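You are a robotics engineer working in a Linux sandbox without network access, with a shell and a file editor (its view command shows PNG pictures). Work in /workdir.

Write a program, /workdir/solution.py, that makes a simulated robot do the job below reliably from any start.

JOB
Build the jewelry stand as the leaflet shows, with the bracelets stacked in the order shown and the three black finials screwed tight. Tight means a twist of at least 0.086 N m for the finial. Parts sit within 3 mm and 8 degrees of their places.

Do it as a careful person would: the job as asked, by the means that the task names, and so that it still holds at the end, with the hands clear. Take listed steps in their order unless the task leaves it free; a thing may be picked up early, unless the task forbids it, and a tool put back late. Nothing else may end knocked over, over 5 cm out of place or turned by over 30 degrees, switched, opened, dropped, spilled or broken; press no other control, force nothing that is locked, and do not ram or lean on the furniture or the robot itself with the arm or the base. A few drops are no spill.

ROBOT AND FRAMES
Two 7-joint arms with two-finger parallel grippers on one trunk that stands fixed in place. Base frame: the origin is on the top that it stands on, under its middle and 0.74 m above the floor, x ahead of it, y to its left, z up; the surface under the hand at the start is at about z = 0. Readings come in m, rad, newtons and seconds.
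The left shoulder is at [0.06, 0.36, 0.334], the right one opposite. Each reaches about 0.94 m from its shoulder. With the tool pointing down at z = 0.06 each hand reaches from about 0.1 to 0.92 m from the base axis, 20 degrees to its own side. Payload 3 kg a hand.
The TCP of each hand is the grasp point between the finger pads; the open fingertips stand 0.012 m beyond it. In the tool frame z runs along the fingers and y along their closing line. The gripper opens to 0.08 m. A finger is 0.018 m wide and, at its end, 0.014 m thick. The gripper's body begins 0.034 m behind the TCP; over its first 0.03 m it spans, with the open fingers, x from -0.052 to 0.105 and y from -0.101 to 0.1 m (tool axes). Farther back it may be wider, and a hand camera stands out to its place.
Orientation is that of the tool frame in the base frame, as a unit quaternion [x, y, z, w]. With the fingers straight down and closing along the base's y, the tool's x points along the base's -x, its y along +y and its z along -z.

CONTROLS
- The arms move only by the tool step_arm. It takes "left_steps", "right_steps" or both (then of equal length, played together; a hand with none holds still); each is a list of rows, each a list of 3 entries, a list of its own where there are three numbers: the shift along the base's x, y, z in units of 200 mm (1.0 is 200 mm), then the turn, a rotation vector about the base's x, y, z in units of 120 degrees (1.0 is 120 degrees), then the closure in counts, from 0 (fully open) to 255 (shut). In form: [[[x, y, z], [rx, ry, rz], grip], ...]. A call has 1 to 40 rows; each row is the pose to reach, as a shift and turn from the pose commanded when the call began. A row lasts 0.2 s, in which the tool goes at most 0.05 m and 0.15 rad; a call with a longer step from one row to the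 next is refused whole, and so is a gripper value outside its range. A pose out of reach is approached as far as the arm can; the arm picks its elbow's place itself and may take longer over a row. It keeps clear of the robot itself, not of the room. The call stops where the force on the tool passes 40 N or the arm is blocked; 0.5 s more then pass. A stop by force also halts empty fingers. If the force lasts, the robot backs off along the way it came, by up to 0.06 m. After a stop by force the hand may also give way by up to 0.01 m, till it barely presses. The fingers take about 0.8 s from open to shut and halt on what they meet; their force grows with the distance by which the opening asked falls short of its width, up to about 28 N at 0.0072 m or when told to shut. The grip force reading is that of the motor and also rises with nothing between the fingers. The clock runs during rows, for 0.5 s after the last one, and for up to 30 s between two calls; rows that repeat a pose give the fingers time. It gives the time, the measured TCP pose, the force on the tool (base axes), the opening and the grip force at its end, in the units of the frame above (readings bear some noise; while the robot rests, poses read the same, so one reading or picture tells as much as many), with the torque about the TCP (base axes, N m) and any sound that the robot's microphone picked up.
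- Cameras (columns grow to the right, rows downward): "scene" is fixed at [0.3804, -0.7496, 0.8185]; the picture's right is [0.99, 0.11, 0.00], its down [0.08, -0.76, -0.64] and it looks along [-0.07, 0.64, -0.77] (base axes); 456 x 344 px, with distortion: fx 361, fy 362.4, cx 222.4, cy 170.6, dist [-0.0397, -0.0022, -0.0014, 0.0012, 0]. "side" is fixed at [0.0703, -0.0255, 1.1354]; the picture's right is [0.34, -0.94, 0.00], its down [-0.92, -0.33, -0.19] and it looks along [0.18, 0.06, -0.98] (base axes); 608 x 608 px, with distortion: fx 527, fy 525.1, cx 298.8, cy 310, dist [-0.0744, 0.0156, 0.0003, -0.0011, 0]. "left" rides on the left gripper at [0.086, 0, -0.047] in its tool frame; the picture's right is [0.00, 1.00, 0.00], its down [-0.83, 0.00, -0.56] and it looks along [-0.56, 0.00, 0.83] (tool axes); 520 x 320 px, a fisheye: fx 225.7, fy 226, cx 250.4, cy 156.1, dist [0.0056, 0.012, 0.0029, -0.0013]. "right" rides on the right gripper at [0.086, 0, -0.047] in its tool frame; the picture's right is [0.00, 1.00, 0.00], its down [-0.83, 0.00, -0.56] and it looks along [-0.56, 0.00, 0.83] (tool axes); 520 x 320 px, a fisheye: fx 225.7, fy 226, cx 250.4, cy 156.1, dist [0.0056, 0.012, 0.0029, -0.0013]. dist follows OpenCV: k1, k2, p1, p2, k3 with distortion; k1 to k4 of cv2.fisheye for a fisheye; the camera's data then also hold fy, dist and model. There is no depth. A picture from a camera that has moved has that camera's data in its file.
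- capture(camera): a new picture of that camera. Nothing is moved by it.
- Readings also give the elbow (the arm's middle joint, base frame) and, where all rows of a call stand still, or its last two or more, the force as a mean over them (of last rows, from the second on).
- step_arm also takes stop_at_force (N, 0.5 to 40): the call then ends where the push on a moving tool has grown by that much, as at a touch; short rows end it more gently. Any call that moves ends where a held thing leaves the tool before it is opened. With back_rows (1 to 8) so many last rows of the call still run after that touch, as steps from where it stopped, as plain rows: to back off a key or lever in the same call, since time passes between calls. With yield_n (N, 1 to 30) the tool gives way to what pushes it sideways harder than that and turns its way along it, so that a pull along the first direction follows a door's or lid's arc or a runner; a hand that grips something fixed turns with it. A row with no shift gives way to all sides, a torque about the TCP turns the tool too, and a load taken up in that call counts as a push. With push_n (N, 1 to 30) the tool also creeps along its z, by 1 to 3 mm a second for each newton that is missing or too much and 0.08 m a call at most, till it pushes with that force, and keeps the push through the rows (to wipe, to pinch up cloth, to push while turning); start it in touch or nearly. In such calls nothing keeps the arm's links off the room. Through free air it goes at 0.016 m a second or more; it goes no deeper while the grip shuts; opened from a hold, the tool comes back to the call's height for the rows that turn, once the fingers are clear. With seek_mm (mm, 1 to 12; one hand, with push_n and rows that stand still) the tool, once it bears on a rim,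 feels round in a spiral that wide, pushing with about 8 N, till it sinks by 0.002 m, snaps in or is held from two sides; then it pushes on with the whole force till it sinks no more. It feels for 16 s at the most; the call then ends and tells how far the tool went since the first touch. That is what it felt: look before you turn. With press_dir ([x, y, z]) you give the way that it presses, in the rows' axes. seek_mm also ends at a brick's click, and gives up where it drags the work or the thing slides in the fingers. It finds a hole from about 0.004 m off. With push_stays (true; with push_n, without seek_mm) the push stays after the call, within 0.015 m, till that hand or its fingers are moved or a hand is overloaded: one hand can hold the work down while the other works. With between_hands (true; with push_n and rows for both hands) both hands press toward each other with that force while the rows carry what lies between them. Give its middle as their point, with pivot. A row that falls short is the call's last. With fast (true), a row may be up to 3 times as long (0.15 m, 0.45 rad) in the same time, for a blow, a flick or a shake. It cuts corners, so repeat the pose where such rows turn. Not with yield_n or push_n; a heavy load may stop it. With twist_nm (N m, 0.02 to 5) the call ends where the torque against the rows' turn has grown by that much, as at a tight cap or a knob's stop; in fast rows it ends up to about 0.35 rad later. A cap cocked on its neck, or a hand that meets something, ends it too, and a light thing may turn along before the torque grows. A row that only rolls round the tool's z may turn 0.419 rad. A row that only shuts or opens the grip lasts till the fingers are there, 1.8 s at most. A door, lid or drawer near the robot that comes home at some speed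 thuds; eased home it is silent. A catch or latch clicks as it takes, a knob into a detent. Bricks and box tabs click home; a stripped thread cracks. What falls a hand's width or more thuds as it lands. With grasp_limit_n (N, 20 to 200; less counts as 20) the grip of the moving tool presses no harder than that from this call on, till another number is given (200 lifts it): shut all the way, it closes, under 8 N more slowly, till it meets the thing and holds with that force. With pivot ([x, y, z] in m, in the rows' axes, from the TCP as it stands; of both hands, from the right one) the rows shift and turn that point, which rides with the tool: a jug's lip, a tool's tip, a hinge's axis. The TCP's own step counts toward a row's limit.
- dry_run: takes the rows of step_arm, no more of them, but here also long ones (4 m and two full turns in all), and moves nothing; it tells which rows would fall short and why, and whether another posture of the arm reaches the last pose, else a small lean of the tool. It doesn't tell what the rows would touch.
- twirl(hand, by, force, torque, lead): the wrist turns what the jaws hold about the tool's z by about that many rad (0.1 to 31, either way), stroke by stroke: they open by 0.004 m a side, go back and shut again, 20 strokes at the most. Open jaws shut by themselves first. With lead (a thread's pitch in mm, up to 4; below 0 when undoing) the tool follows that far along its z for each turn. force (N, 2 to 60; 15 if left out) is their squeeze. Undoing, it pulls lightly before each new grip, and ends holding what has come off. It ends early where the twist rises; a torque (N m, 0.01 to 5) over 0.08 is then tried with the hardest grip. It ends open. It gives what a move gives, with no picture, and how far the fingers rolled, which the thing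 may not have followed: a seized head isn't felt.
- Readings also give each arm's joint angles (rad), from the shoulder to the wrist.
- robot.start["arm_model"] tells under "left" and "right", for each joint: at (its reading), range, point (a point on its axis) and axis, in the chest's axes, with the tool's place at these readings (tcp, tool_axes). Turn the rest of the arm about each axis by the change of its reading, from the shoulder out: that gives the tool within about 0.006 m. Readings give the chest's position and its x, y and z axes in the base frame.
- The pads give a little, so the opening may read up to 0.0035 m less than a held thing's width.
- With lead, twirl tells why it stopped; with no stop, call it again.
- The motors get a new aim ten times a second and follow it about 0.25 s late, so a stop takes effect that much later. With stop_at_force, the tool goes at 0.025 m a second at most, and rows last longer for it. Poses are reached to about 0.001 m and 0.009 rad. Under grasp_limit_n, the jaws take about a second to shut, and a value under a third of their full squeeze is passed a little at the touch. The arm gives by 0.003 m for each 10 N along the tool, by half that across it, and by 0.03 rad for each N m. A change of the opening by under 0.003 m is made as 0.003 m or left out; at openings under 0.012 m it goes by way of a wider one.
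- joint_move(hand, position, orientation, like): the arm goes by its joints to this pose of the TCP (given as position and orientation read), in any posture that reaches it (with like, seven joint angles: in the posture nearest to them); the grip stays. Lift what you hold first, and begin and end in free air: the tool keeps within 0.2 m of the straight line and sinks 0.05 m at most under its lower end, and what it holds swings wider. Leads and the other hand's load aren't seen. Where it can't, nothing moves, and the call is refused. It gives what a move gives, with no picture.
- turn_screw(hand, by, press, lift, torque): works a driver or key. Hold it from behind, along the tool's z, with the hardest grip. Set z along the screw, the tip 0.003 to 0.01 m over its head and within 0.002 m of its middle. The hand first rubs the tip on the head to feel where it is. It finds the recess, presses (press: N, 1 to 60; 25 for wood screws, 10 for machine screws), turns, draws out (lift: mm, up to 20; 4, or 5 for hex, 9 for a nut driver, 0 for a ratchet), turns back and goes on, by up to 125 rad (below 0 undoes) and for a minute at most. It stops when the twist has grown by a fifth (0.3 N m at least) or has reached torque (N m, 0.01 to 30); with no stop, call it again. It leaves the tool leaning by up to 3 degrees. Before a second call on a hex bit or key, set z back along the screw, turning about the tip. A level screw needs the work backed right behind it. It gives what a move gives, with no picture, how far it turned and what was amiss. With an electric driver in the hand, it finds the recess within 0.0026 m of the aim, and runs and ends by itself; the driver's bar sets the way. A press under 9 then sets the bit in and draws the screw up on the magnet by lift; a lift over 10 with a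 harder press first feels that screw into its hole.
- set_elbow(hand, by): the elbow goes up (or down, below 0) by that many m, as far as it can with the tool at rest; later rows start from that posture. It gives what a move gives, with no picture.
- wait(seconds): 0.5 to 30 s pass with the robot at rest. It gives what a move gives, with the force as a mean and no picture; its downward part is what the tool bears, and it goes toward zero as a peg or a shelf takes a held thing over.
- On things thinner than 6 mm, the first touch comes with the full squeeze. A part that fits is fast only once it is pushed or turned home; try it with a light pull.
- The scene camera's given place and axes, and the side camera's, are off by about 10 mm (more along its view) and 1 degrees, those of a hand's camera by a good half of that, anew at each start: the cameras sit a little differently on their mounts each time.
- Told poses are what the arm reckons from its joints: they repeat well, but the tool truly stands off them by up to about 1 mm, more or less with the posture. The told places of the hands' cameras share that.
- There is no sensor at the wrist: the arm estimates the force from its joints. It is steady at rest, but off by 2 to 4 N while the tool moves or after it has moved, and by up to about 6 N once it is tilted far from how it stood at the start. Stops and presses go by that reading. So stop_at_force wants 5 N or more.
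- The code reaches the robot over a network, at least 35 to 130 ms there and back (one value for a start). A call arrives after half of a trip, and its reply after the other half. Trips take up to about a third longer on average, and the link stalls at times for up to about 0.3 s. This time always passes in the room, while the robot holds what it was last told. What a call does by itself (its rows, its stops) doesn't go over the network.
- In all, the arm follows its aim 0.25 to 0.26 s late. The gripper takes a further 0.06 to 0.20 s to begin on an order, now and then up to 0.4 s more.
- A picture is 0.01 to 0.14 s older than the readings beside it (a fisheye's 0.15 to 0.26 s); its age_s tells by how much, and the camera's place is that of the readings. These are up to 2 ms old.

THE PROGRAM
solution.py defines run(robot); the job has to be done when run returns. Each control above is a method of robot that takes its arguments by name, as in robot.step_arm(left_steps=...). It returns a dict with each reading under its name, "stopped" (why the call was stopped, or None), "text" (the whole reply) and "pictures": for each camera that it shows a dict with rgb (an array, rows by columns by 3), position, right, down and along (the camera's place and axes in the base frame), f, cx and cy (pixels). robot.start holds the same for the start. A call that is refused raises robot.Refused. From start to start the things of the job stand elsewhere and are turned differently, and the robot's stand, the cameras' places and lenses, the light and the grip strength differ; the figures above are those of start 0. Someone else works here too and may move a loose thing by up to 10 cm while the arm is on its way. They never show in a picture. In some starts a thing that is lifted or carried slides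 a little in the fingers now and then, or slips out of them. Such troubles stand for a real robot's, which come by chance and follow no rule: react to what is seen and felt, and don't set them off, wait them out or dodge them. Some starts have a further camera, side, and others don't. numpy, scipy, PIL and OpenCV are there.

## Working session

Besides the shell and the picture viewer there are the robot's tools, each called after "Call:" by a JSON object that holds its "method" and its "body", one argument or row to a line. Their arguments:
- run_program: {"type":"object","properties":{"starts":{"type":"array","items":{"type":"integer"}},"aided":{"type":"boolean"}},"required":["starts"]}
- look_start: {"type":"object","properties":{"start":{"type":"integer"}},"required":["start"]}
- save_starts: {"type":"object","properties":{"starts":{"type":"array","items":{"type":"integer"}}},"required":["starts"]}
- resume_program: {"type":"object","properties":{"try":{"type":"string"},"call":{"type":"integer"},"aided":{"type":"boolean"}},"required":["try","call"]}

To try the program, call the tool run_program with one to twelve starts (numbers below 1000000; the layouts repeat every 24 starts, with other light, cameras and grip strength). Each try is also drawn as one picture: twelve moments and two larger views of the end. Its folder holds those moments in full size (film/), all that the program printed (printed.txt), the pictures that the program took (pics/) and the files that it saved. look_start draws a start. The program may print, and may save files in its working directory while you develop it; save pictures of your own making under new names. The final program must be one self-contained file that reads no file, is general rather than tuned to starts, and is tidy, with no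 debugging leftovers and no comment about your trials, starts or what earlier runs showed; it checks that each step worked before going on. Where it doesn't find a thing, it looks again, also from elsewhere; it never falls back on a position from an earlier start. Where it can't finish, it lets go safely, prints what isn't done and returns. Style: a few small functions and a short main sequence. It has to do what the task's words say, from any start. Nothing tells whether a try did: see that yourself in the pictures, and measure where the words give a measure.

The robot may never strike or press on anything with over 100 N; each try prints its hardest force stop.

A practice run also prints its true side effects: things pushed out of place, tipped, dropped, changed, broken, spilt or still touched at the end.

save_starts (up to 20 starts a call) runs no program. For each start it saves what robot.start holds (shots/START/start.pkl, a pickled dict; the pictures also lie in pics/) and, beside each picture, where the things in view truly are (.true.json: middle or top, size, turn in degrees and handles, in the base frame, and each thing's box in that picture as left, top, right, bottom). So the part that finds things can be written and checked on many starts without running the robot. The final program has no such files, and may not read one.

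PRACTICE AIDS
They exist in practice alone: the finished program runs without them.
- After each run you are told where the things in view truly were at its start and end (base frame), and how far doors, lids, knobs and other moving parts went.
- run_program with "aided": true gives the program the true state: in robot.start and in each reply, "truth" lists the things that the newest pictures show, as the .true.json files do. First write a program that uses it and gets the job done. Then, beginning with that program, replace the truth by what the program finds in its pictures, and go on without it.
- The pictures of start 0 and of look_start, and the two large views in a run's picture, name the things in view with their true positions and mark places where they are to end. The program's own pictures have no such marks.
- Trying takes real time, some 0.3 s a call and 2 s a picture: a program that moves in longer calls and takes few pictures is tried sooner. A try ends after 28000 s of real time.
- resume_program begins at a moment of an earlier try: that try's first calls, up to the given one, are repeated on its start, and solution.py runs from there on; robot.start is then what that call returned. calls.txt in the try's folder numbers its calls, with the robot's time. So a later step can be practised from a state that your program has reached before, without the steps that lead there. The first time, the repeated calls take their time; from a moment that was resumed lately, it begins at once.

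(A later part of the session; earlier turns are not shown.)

Call:
{"method": "run_program", "body": {
  "starts": [84,85,86,87,88,89,90,91,92,93,94,95]
}}

```text
start 84: the program ran to its end; ended at 1846 s after 1125 calls; force stops 0; side effects: none; picture: runs/039_start84/film.png
truly, at the start (base frame, m): marble base middle [0.346, -0.05, 0.026], turned -90.0 degrees; bracelet column middle [0.469, -0.248, 0.042], turned 75.0 degrees; resin bracelet middle [0.189, -0.339, 0.012], turned 79.0 degrees; resin bracelet middle [0.286, -0.265, 0.014], turned -90.0 degrees; resin bracelet middle [0.283, -0.478, 0.011], turned 77.0 degrees; ring cone middle [0.466, 0.05, 0.035], turned -90.0 degrees; ring cone middle [0.359, 0.122, 0.035], turned 151.0 degrees; earring cup middle [0.464, -0.125, 0.015], turned -90.0 degrees; tall brass post middle [0.441, 0.205, 0.111], turned -90.0 degrees; necklace bar middle [0.207, -0.014, 0.013], turned -98.0 degrees; medium brass post middle [0.441, 0.26, 0.091], turned -90.0 degrees; necklace bar middle [0.354, 0.224, 0.023], turned -55.0 degrees; short brass post middle [0.441, 0.15, 0.071], turned -90.0 degrees; necklace bar middle [0.469, 0.347, 0.015], turned -64.0 degrees; finial middle [0.21, 0.099, 0.016], turned -46.0 degrees; finial middle [0.378, 0.389, 0.012], turned 131.0 degrees
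truly, at the end (base frame, m): marble base middle [0.346, -0.05, 0.026], turned -90.0 degrees; bracelet column middle [0.32, 0.038, 0.06], turned 99.0 degrees; resin bracelet middle [0.321, 0.036, 0.032], turned -54.0 degrees; resin bracelet middle [0.321, 0.037, 0.048], turned 42.0 degrees; resin bracelet middle [0.32, 0.038, 0.064], turned -56.0 degrees; ring cone middle [0.314, -0.086, 0.053], turned -136.0 degrees; ring cone middle [0.315, -0.038, 0.053], turned 28.0 degrees; earring cup middle [0.318, -0.148, 0.027], turned -28.0 degrees; tall brass post middle [0.394, 0.04, 0.129], turned 0.0 degrees; necklace bar middle [0.394, 0.04, 0.223], turned -90.0 degrees; medium brass post middle [0.394, -0.05, 0.109], turned -178.0 degrees; necklace bar middle [0.395, -0.05, 0.183], turned -90.0 degrees; short brass post middle [0.394, -0.14, 0.089], turned 92.0 degrees; necklace bar middle [0.394, -0.14, 0.143], turned -92.0 degrees; finial middle [0.394, -0.14, 0.155], turned 52.0 degrees; finial middle [0.394, -0.05, 0.195], turned -40.0 degrees

start 85: the program ran to its end; ended at 1818 s after 1024 calls; force stops 0; side effects: none; picture: runs/039_start85/film.png
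truly, at the start (base frame, m): marble base middle [0.346, 0.05, 0.026], turned -90.0 degrees; bracelet column middle [0.467, -0.128, 0.042], turned -109.0 degrees; resin bracelet middle [0.126, -0.152, 0.008], turned -31.0 degrees; resin bracelet middle [0.25, -0.304, 0.014], turned -105.0 degrees; resin bracelet middle [0.455, -0.346, 0.014], turned -79.0 degrees; ring cone middle [0.48, 0.17, 0.035], turned -17.0 degrees; ring cone middle [0.458, 0.041, 0.035], turned 127.0 degrees; earring cup middle [0.464, -0.025, 0.015], turned -90.0 degrees; tall brass post middle [0.441, 0.305, 0.111], turned -90.0 degrees; necklace bar middle [0.235, 0.316, 0.019], turned -58.0 degrees; medium brass post middle [0.441, 0.36, 0.091], turned -90.0 degrees; necklace bar middle [0.306, 0.29, 0.023], turned -90.0 degrees; short brass post middle [0.441, 0.25, 0.071], turned -90.0 degrees; necklace bar middle [0.379, 0.317, 0.022], turned 130.0 degrees; finial middle [0.398, 0.483, 0.012], turned -86.0 degrees; finial middle [0.317, 0.447, 0.018], turned -126.0 degrees
truly, at the end (base frame, m): marble base middle [0.346, 0.05, 0.026], turned -90.0 degrees; bracelet column middle [0.32, 0.138, 0.06], turned -35.0 degrees; resin bracelet middle [0.321, 0.137, 0.032], turned 178.0 degrees; resin bracelet middle [0.322, 0.138, 0.048], turned 76.0 degrees; resin bracelet middle [0.321, 0.139, 0.064], turned -107.0 degrees; ring cone middle [0.314, 0.062, 0.053], turned -49.0 degrees; ring cone middle [0.314, 0.014, 0.053], turned 102.0 degrees; earring cup middle [0.319, -0.047, 0.027], turned -15.0 degrees; tall brass post middle [0.394, 0.14, 0.129], turned 93.0 degrees; necklace bar middle [0.394, 0.14, 0.223], turned 90.0 degrees; medium brass post middle [0.394, 0.05, 0.109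], turned -179.0 degrees; necklace bar middle [0.395, -0.04, 0.143], turned 91.0 degrees; short brass post middle [0.394, -0.04, 0.089], turned -178.0 degrees; necklace bar middle [0.394, 0.05, 0.183], turned 90.0 degrees; finial middle [0.394, -0.04, 0.155], turned -64.0 degrees; finial middle [0.394, 0.14, 0.235], turned 155.0 degrees

start 86: the program ran to its end; ended at 1869 s after 1056 calls; force stops 0; side effects: none; picture: runs/039_start86/film.png
truly, at the start (base frame, m): marble base middle [0.346, 0.05, 0.026], turned -90.0 degrees; bracelet column middle [0.4, -0.145, 0.042], turned -62.0 degrees; resin bracelet middle [0.172, -0.223, 0.008], turned 98.0 degrees; resin bracelet middle [0.286, -0.165, 0.014], turned -90.0 degrees; resin bracelet middle [0.481, -0.257, 0.014], turned -108.0 degrees; ring cone middle [0.466, 0.15, 0.035], turned -90.0 degrees; ring cone middle [0.471, 0.069, 0.035], turned -91.0 degrees; earring cup middle [0.464, -0.025, 0.015], turned -90.0 degrees; tall brass post middle [0.441, 0.305, 0.111], turned -90.0 degrees; necklace bar middle [0.216, 0.283, 0.017], turned 62.0 degrees; medium brass post middle [0.441, 0.36, 0.091], turned -90.0 degrees; necklace bar middle [0.306, 0.29, 0.023], turned -90.0 degrees; short brass post middle [0.441, 0.25, 0.071], turned -90.0 degrees; necklace bar middle [0.502, 0.395, 0.014], turned 65.0 degrees; finial middle [0.226, 0.12, 0.018], turned -107.0 degrees; finial middle [0.339, 0.504, 0.012], turned 37.0 degrees
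truly, at the end (base frame, m): marble base middle [0.346, 0.05, 0.026], turned -90.0 degrees; bracelet column middle [0.32, 0.138, 0.06], turned 11.0 degrees; resin bracelet middle [0.32, 0.138, 0.032], turned 84.0 degrees; resin bracelet middle [0.32, 0.138, 0.048], turned -89.0 degrees; resin bracelet middle [0.321, 0.139, 0.064], turned -36.0 degrees; ring cone middle [0.315, 0.062, 0.053], turned -116.0 degrees; ring cone middle [0.315, 0.014, 0.053], turned -153.0 degrees; earring cup middle [0.319, -0.047, 0.027], turned -28.0 degrees; tall brass post middle [0.394, 0.14, 0.129], turned -90.0 degrees; necklace bar middle [0.394, 0.141, 0.223], turned 90.0 degrees; medium brass post middle [0.394, 0.05, 0.109], turned -178.0 degrees; necklace bar middle [0.394, -0.04, 0.143], turned -91.0 degrees; short brass post middle [0.394, -0.04, 0.089], turned -178.0 degrees; necklace bar middle [0.394, 0.05, 0.183], turned 88.0 degrees; finial middle [0.394, 0.14, 0.235], turned -100.0 degrees; finial middle [0.394, -0.04, 0.155], turned -61.0 degrees

start 87: the program ran to its end; ended at 1943 s after 1115 calls; force stops 0; side effects: none; picture: runs/039_start87/film.png
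truly, at the start (base frame, m): marble base middle [0.346, -0.05, 0.026], turned -90.0 degrees; bracelet column middle [0.417, -0.271, 0.042], turned 58.0 degrees; resin bracelet middle [0.219, -0.409, 0.014], turned 121.0 degrees; resin bracelet middle [0.236, -0.273, 0.014], turned 10.0 degrees; resin bracelet middle [0.343, -0.362, 0.014], turned 89.0 degrees; ring cone middle [0.455, 0.057, 0.035], turned 100.0 degrees; ring cone middle [0.447, 0.005, 0.035], turned -108.0 degrees; earring cup middle [0.464, -0.125, 0.015], turned -90.0 degrees; tall brass post middle [0.441, 0.205, 0.111], turned -90.0 degrees; necklace bar middle [0.217, 0.222, 0.018], turned -150.0 degrees; medium brass post middle [0.441, 0.26, 0.091], turned -90.0 degrees; necklace bar middle [0.235, 0.007, 0.015], turned 85.0 degrees; short brass post middle [0.441, 0.15, 0.071], turned -90.0 degrees; necklace bar middle [0.326, 0.19, 0.023], turned -120.0 degrees; finial middle [0.238, 0.397, 0.012], turned 34.0 degrees; finial middle [0.435, 0.365, 0.012], turned -5.0 degrees
truly, at the end (base frame, m): marble base middle [0.346, -0.05, 0.026], turned -90.0 degrees; bracelet column middle [0.32, 0.038, 0.06], turned -48.0 degrees; resin bracelet middle [0.321, 0.038, 0.032], turned -132.0 degrees; resin bracelet middle [0.321, 0.037, 0.048], turned 85.0 degrees; resin bracelet middle [0.322, 0.038, 0.064], turned 130.0 degrees; ring cone middle [0.314, -0.086, 0.053], turned -98.0 degrees; ring cone middle [0.314, -0.038, 0.053], turned -97.0 degrees; earring cup middle [0.319, -0.148, 0.027], turned -58.0 degrees; tall brass post middle [0.394, 0.04, 0.129], turned -90.0 degrees; necklace bar middle [0.394, -0.05, 0.183], turned -93.0 degrees; medium brass post middle [0.394, -0.05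, 0.109], turned -178.0 degrees; necklace bar middle [0.394, 0.04, 0.223], turned 89.0 degrees; short brass post middle [0.394, -0.14, 0.089], turned -93.0 degrees; necklace bar middle [0.394, -0.14, 0.143], turned -88.0 degrees; finial middle [0.394, 0.04, 0.235], turned -50.0 degrees; finial middle [0.394, -0.14, 0.155], turned -130.0 degrees

start 88: the program ran to its end; ended at 1853 s after 1059 calls; force stops 0; side effects: none; picture: runs/039_start88/film.png
truly, at the start (base frame, m): marble base middle [0.349, 0.04, 0.026], turned -90.0 degrees; bracelet column middle [0.459, -0.179, 0.042], turned 162.0 degrees; resin bracelet middle [0.202, -0.324, 0.012], turned -155.0 degrees; resin bracelet middle [0.126, -0.156, 0.008], turned 80.0 degrees; resin bracelet middle [0.44, -0.309, 0.014], turned -71.0 degrees; ring cone middle [0.464, 0.155, 0.035], turned 48.0 degrees; ring cone middle [0.37, -0.126, 0.035], turned -96.0 degrees; earring cup middle [0.468, 0.038, 0.015], turned -93.0 degrees; tall brass post middle [0.444, 0.295, 0.111], turned -90.0 degrees; necklace bar middle [0.206, 0.039, 0.009], turned -89.0 degrees; medium brass post middle [0.444, 0.35, 0.091], turned -90.0 degrees; necklace bar middle [0.464, 0.429, 0.015], turned -122.0 degrees; short brass post middle [0.444, 0.24, 0.071], turned -90.0 degrees; necklace bar middle [0.201, 0.38, 0.01], turned -16.0 degrees; finial middle [0.489, 0.318, 0.018], turned -78.0 degrees; finial middle [0.287, 0.448, 0.015], turned -148.0 degrees
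truly, at the end (base frame, m): marble base middle [0.349, 0.04, 0.026], turned -90.0 degrees; bracelet column middle [0.324, 0.129, 0.06], turned -137.0 degrees; resin bracelet middle [0.324, 0.129, 0.032], turned -173.0 degrees; resin bracelet middle [0.324, 0.128, 0.048], turned -71.0 degrees; resin bracelet middle [0.324, 0.128, 0.064], turned -133.0 degrees; ring cone middle [0.318, 0.004, 0.053], turned 4.0 degrees; ring cone middle [0.318, 0.053, 0.053], turned -139.0 degrees; earring cup middle [0.322, -0.057, 0.027], turned -39.0 degrees; tall brass post middle [0.397, 0.13, 0.129], turned 91.0 degrees; necklace bar middle [0.397, 0.04, 0.183], turned -92.0 degrees; medium brass post middle [0.397, 0.04, 0.109], turned -178.0 degrees; necklace bar middle [0.397, -0.049, 0.143], turned -91.0 degrees; short brass post middle [0.397, -0.05, 0.089], turned -177.0 degrees; necklace bar middle [0.398, 0.13, 0.223], turned 90.0 degrees; finial middle [0.397, -0.05, 0.155], turned -176.0 degrees; finial middle [0.397, 0.04, 0.195], turned -178.0 degrees

start 89: the program ran to its end; ended at 1931 s after 1106 calls; force stops 0; side effects: none; picture: runs/039_start89/film.png
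truly, at the start (base frame, m): marble base middle [0.346, 0.05, 0.026], turned -90.0 degrees; bracelet column middle [0.365, -0.172, 0.042], turned 36.0 degrees; resin bracelet middle [0.286, -0.28, 0.014], turned -90.0 degrees; resin bracelet middle [0.217, -0.176, 0.014], turned 71.0 degrees; resin bracelet middle [0.481, -0.31, 0.014], turned 81.0 degrees; ring cone middle [0.476, 0.113, 0.035], turned -104.0 degrees; ring cone middle [0.466, 0.054, 0.035], turned -143.0 degrees; earring cup middle [0.464, -0.025, 0.015], turned -90.0 degrees; tall brass post middle [0.441, 0.305, 0.111], turned -90.0 degrees; necklace bar middle [0.229, 0.235, 0.015], turned -2.0 degrees; medium brass post middle [0.441, 0.36, 0.091], turned -90.0 degrees; necklace bar middle [0.258, 0.47, 0.013], turned 156.0 degrees; short brass post middle [0.441, 0.25, 0.071], turned -90.0 degrees; necklace bar middle [0.38, 0.361, 0.02], turned -116.0 degrees; finial middle [0.2, 0.333, 0.012], turned -15.0 degrees; finial middle [0.243, 0.081, 0.018], turned 111.0 degrees
truly, at the end (base frame, m): marble base middle [0.346, 0.05, 0.026], turned -90.0 degrees; bracelet column middle [0.32, 0.138, 0.06], turned -63.0 degrees; resin bracelet middle [0.32, 0.138, 0.032], turned 120.0 degrees; resin bracelet middle [0.32, 0.137, 0.048], turned -78.0 degrees; resin bracelet middle [0.32, 0.138, 0.064], turned 80.0 degrees; ring cone middle [0.314, 0.014, 0.053], turned -166.0 degrees; ring cone middle [0.314, 0.062, 0.053], turned 142.0 degrees; earring cup middle [0.318, -0.048, 0.027], turned -36.0 degrees; tall brass post middle [0.394, 0.14, 0.129], turned 90.0 degrees; necklace bar middle [0.394, 0.14, 0.223], turned -90.0 degrees; medium brass post middle [0.394, 0.05, 0.109], turned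 -178.0 degrees; necklace bar middle [0.394, 0.05, 0.183], turned -90.0 degrees; short brass post middle [0.394, -0.04, 0.089], turned -177.0 degrees; necklace bar middle [0.394, -0.04, 0.143], turned 89.0 degrees; finial middle [0.394, 0.14, 0.235], turned -127.0 degrees; finial middle [0.394, 0.05, 0.195], turned 11.0 degrees

start 90: the program ran to its end; ended at 1830 s after 1005 calls; force stops 0; side effects: none; picture: runs/039_start90/film.png
truly, at the start (base frame, m): marble base middle [0.346, 0.15, 0.026], turned -90.0 degrees; bracelet column middle [0.409, -0.069, 0.042], turned -52.0 degrees; resin bracelet middle [0.286, -0.18, 0.014], turned -90.0 degrees; resin bracelet middle [0.144, -0.138, 0.008], turned 38.0 degrees; resin bracelet middle [0.455, -0.208, 0.014], turned -160.0 degrees; ring cone middle [0.399, 0.342, 0.035], turned 18.0 degrees; ring cone middle [0.485, 0.018, 0.035], turned -173.0 degrees; earring cup middle [0.464, 0.075, 0.015], turned -90.0 degrees; tall brass post middle [0.441, 0.405, 0.111], turned -90.0 degrees; necklace bar middle [0.221, 0.318, 0.015], turned 87.0 degrees; medium brass post middle [0.441, 0.46, 0.091], turned -90.0 degrees; necklace bar middle [0.337, 0.559, 0.014], turned 87.0 degrees; short brass post middle [0.441, 0.35, 0.071], turned -90.0 degrees; necklace bar middle [0.314, 0.406, 0.015], turned -169.0 degrees; finial middle [0.432, 0.511, 0.018], turned -136.0 degrees; finial middle [0.209, 0.491, 0.016], turned 79.0 degrees
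truly, at the end (base frame, m): marble base middle [0.346, 0.15, 0.026], turned -90.0 degrees; bracelet column middle [0.32, 0.239, 0.06], turned 8.0 degrees; resin bracelet middle [0.32, 0.239, 0.032], turned -58.0 degrees; resin bracelet middle [0.319, 0.238, 0.048], turned 37.0 degrees; resin bracelet middle [0.32, 0.239, 0.064], turned 99.0 degrees; ring cone middle [0.314, 0.163, 0.053], turned 78.0 degrees; ring cone middle [0.314, 0.114, 0.053], turned -49.0 degrees; earring cup middle [0.319, 0.052, 0.027], turned -160.0 degrees; tall brass post middle [0.394, 0.24, 0.129], turned -87.0 degrees; necklace bar middle [0.394, 0.24, 0.223], turned -91.0 degrees; medium brass post middle [0.394, 0.15, 0.109], turned 2.0 degrees; necklace bar middle [0.394, 0.06, 0.143], turned -90.0 degrees; short brass post middle [0.394, 0.06, 0.089], turned 2.0 degrees; necklace bar middle [0.394, 0.15, 0.183], turned -92.0 degrees; finial middle [0.394, 0.15, 0.195], turned -130.0 degrees; finial middle [0.394, 0.24, 0.235], turned -180.0 degrees

start 91: the program ran to its end; ended at 1938 s after 1141 calls; force stops 0; side effects: none; picture: runs/039_start91/film.png
truly, at the start (base frame, m): marble base middle [0.346, 0.0, 0.026], turned -90.0 degrees; bracelet column middle [0.469, -0.179, 0.042], turned -96.0 degrees; resin bracelet middle [0.191, -0.349, 0.012], turned 74.0 degrees; resin bracelet middle [0.12, -0.217, 0.008], turned -65.0 degrees; resin bracelet middle [0.486, -0.298, 0.014], turned -5.0 degrees; ring cone middle [0.455, 0.093, 0.035], turned 158.0 degrees; ring cone middle [0.466, 0.03, 0.035], turned -90.0 degrees; earring cup middle [0.466, -0.047, 0.015], turned 9.0 degrees; tall brass post middle [0.441, 0.255, 0.111], turned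 -90.0 degrees; necklace bar middle [0.23, 0.212, 0.015], turned -135.0 degrees; medium brass post middle [0.441, 0.31, 0.091], turned -90.0 degrees; necklace bar middle [0.28, 0.434, 0.009], turned 179.0 degrees; short brass post middle [0.441, 0.2, 0.071], turned -90.0 degrees; necklace bar middle [0.356, 0.24, 0.023], turned -90.0 degrees; finial middle [0.199, 0.334, 0.012], turned -52.0 degrees; finial middle [0.313, 0.302, 0.018], turned 174.0 degrees
truly, at the end (base frame, m): marble base middle [0.347, 0.0, 0.026], turned -90.0 degrees; bracelet column middle [0.32, 0.088, 0.06], turned -79.0 degrees; resin bracelet middle [0.321, 0.088, 0.032], turned 146.0 degrees; resin bracelet middle [0.321, 0.089, 0.048], turned -85.0 degrees; resin bracelet middle [0.321, 0.09, 0.064], turned 54.0 degrees; ring cone middle [0.314, 0.012, 0.053], turned 132.0 degrees; ring cone middle [0.315, -0.036, 0.053], turned -136.0 degrees; earring cup middle [0.319, -0.097, 0.027], turned 34.0 degrees; tall brass post middle [0.395, 0.09, 0.129], turned -90.0 degrees; necklace bar middle [0.394, 0.0, 0.183], turned -90.0 degrees; medium brass post middle [0.395, 0.0, 0.109], turned -179.0 degrees; necklace bar middle [0.395, -0.09, 0.143], turned 90.0 degrees; short brass post middle [0.394, -0.09, 0.089], turned -177.0 degrees; necklace bar middle [0.394, 0.09, 0.223], turned -90.0 degrees; finial middle [0.395, 0.0, 0.195], turned -124.0 degrees; finial middle [0.395, 0.09, 0.235], turned 142.0 degrees

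start 92: the program ran to its end; ended at 1921 s after 1099 calls; force stops 0; side effects: none; picture: runs/039_start92/film.png
truly, at the start (base frame, m): marble base middle [0.346, 0.15, 0.026], turned -90.0 degrees; bracelet column middle [0.471, -0.01, 0.042], turned -86.0 degrees; resin bracelet middle [0.269, -0.17, 0.014], turned -117.0 degrees; resin bracelet middle [0.286, -0.065, 0.014], turned -90.0 degrees; resin bracelet middle [0.438, -0.161, 0.014], turned -157.0 degrees; ring cone middle [0.398, 0.319, 0.035], turned -167.0 degrees; ring cone middle [0.402, 0.371, 0.035], turned -60.0 degrees; earring cup middle [0.462, 0.126, 0.015], turned -7.0 degrees; tall brass post middle [0.441, 0.405, 0.111], turned -90.0 degrees; necklace bar middle [0.309, 0.549, 0.015], turned -9.0 degrees; medium brass post middle [0.441, 0.46, 0.091], turned -90.0 degrees; necklace bar middle [0.306, 0.39, 0.023], turned -90.0 degrees; short brass post middle [0.441, 0.35, 0.071], turned -90.0 degrees; necklace bar middle [0.493, 0.528, 0.015], turned 37.0 degrees; finial middle [0.204, 0.461, 0.012], turned -52.0 degrees; finial middle [0.226, 0.604, 0.012], turned 160.0 degrees
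truly, at the end (base frame, m): marble base middle [0.346, 0.15, 0.026], turned -90.0 degrees; bracelet column middle [0.32, 0.238, 0.06], turned 96.0 degrees; resin bracelet middle [0.321, 0.239, 0.032], turned 10.0 degrees; resin bracelet middle [0.321, 0.238, 0.048], turned -64.0 degrees; resin bracelet middle [0.321, 0.238, 0.064], turned 59.0 degrees; ring cone middle [0.315, 0.162, 0.053], turned -116.0 degrees; ring cone middle [0.314, 0.114, 0.053], turned 52.0 degrees; earring cup middle [0.318, 0.052, 0.027], turned -24.0 degrees; tall brass post middle [0.395, 0.24, 0.129], turned 90.0 degrees; necklace bar middle [0.394, 0.06, 0.143], turned -91.0 degrees; medium brass post middle [0.394, 0.15, 0.109], turned 2.0 degrees; necklace bar middle [0.395, 0.24, 0.215], turned 90.0 degrees; short brass post middle [0.394, 0.06, 0.089], turned -178.0 degrees; necklace bar middle [0.394, 0.15, 0.183], turned -90.0 degrees; finial middle [0.395, 0.24, 0.235], turned -159.0 degrees; finial middle [0.394, 0.15, 0.195], turned 14.0 degrees

start 93: the program ran to its end; ended at 2040 s after 1223 calls; force stops 0; side effects: none; picture: runs/039_start93/film.png
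truly, at the start (base frame, m): marble base middle [0.322, 0.131, 0.026], turned -101.0 degrees; bracelet column middle [0.472, -0.058, 0.042], turned -91.0 degrees; resin bracelet middle [0.197, -0.225, 0.012], turned 41.0 degrees; resin bracelet middle [0.131, -0.11, 0.008], turned -9.0 degrees; resin bracelet middle [0.406, -0.188, 0.014], turned -21.0 degrees; ring cone middle [0.473, 0.225, 0.035], turned -176.0 degrees; ring cone middle [0.364, -0.064, 0.035], turned -83.0 degrees; earring cup middle [0.464, 0.075, 0.015], turned -90.0 degrees; tall brass post middle [0.441, 0.405, 0.111], turned -90.0 degrees; necklace bar middle [0.217, 0.455, 0.015], turned -111.0 degrees; medium brass post middle [0.441, 0.46, 0.091], turned -90.0 degrees; necklace bar middle [0.342, 0.554, 0.014], turned 11.0 degrees; short brass post middle [0.441, 0.35, 0.071], turned -90.0 degrees; necklace bar middle [0.33, 0.435, 0.022], turned -145.0 degrees; finial middle [0.476, 0.422, 0.018], turned -78.0 degrees; finial middle [0.205, 0.586, 0.012], turned 41.0 degrees
truly, at the end (base frame, m): marble base middle [0.322, 0.131, 0.026], turned -101.0 degrees; bracelet column middle [0.314, 0.222, 0.06], turned -51.0 degrees; resin bracelet middle [0.314, 0.223, 0.032], turned 28.0 degrees; resin bracelet middle [0.314, 0.222, 0.048], turned -20.0 degrees; resin bracelet middle [0.315, 0.223, 0.064], turned -48.0 degrees; ring cone middle [0.284, 0.102, 0.053], turned 118.0 degrees; ring cone middle [0.293, 0.149, 0.053], turned 120.0 degrees; earring cup middle [0.276, 0.041, 0.027], turned -117.0 degrees; tall brass post middle [0.387, 0.21, 0.129], turned 80.0 degrees; necklace bar middle [0.387, 0.21, 0.223], turned 76.0 degrees; medium brass post middle [0.369, 0.122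, 0.109], turned -9.0 degrees; necklace bar middle [0.352, 0.033, 0.143], turned -104.0 degrees; short brass post middle [0.352, 0.033, 0.089], turned -9.0 degrees; necklace bar middle [0.369, 0.121, 0.183], turned -101.0 degrees; finial middle [0.387, 0.21, 0.235], turned 3.0 degrees; finial middle [0.369, 0.122, 0.195], turned -134.0 degrees

start 94: the program ran to its end; ended at 1555 s after 876 calls; force stops 0; side effects: none; picture: runs/039_start94/film.png
truly, at the start (base frame, m): marble base middle [0.346, -0.05, 0.026], turned -90.0 degrees; bracelet column middle [0.47, -0.265, 0.042], turned 171.0 degrees; resin bracelet middle [0.234, -0.399, 0.014], turned -119.0 degrees; resin bracelet middle [0.266, -0.264, 0.014], turned -150.0 degrees; resin bracelet middle [0.403, -0.4, 0.014], turned 79.0 degrees; ring cone middle [0.478, -0.049, 0.035], turned 23.0 degrees; ring cone middle [0.481, -0.185, 0.035], turned 140.0 degrees; earring cup middle [0.469, 0.03, 0.015], turned 13.0 degrees; tall brass post middle [0.441, 0.205, 0.111], turned -90.0 degrees; necklace bar middle [0.427, 0.346, 0.015], turned 99.0 degrees; medium brass post middle [0.441, 0.26, 0.091], turned -90.0 degrees; necklace bar middle [0.321, 0.213, 0.023], turned 103.0 degrees; short brass post middle [0.441, 0.15, 0.071], turned -90.0 degrees; necklace bar middle [0.223, 0.301, 0.015], turned -142.0 degrees; finial middle [0.488, 0.206, 0.018], turned -22.0 degrees; finial middle [0.288, 0.405, 0.012], turned -92.0 degrees
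truly, at the end (base frame, m): marble base middle [0.346, -0.05, 0.026], turned -90.0 degrees; bracelet column middle [0.32, 0.037, 0.06], turned -157.0 degrees; resin bracelet middle [0.32, 0.037, 0.032], turned -52.0 degrees; resin bracelet middle [0.32, 0.037, 0.048], turned -16.0 degrees; resin bracelet middle [0.32, 0.038, 0.064], turned 155.0 degrees; ring cone middle [0.314, -0.038, 0.053], turned 82.0 degrees; ring cone middle [0.314, -0.086, 0.053], turned -116.0 degrees; earring cup middle [0.317, -0.148, 0.027], turned -63.0 degrees; tall brass post middle [0.394, 0.04, 0.129], turned -92.0 degrees; necklace bar middle [0.394, -0.14, 0.143], turned 89.0 degrees; medium brass post middle [0.394, -0.05, 0.109], turned -177.0 degrees; necklace bar middle [0.394, -0.05, 0.183], turned 90.0 degrees; short brass post middle [0.394, -0.14, 0.089], turned -88.0 degrees; necklace bar middle [0.394, 0.04, 0.223], turned 92.0 degrees; finial middle [0.394, -0.14, 0.155], turned -124.0 degrees; finial middle [0.394, 0.04, 0.235], turned 9.0 degrees

start 95: the program ran to its end; ended at 2276 s after 1290 calls; force stops 0; side effects: none; picture: runs/039_start95/film.png
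truly, at the start (base frame, m): marble base middle [0.296, 0.0, 0.026], turned -90.0 degrees; bracelet column middle [0.328, -0.218, 0.042], turned 146.0 degrees; resin bracelet middle [0.206, -0.319, 0.014], turned -180.0 degrees; resin bracelet middle [0.236, -0.215, 0.014], turned -90.0 degrees; resin bracelet middle [0.428, -0.312, 0.014], turned 178.0 degrees; ring cone middle [0.423, 0.074, 0.035], turned -97.0 degrees; ring cone middle [0.416, 0.03, 0.035], turned -90.0 degrees; earring cup middle [0.415, -0.107, 0.015], turned -102.0 degrees; tall brass post middle [0.391, 0.255, 0.111], turned -90.0 degrees; necklace bar middle [0.252, 0.262, 0.015], turned 178.0 degrees; medium brass post middle [0.391, 0.31, 0.091], turned -90.0 degrees; necklace bar middle [0.269, 0.388, 0.015], turned 89.0 degrees; short brass post middle [0.391, 0.2, 0.071], turned -90.0 degrees; necklace bar middle [0.151, 0.145, 0.014], turned -173.0 degrees; finial middle [0.195, 0.059, 0.018], turned 82.0 degrees; finial middle [0.151, 0.216, 0.012], turned -173.0 degrees
truly, at the end (base frame, m): marble base middle [0.296, 0.0, 0.026], turned -90.0 degrees; bracelet column middle [0.27, 0.089, 0.06], turned -3.0 degrees; resin bracelet middle [0.27, 0.088, 0.032], turned -60.0 degrees; resin bracelet middle [0.27, 0.087, 0.048], turned 99.0 degrees; resin bracelet middle [0.273, 0.088, 0.064], turned 58.0 degrees; ring cone middle [0.265, -0.036, 0.053], turned -148.0 degrees; ring cone middle [0.265, 0.012, 0.053], turned 178.0 degrees; earring cup middle [0.269, -0.098, 0.027], turned -44.0 degrees; tall brass post middle [0.345, 0.09, 0.129], turned 92.0 degrees; necklace bar middle [0.345, 0.09, 0.223], turned -89.0 degrees; medium brass post middle [0.345, 0.0, 0.109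], turned -178.0 degrees; necklace bar middle [0.344, 0.0, 0.183], turned 90.0 degrees; short brass post middle [0.344, -0.09, 0.089], turned 87.0 degrees; necklace bar middle [0.344, -0.09, 0.143], turned 92.0 degrees; finial middle [0.345, 0.09, 0.235], turned 151.0 degrees; finial middle [0.345, 0.0, 0.195], turned 25.0 degrees
```

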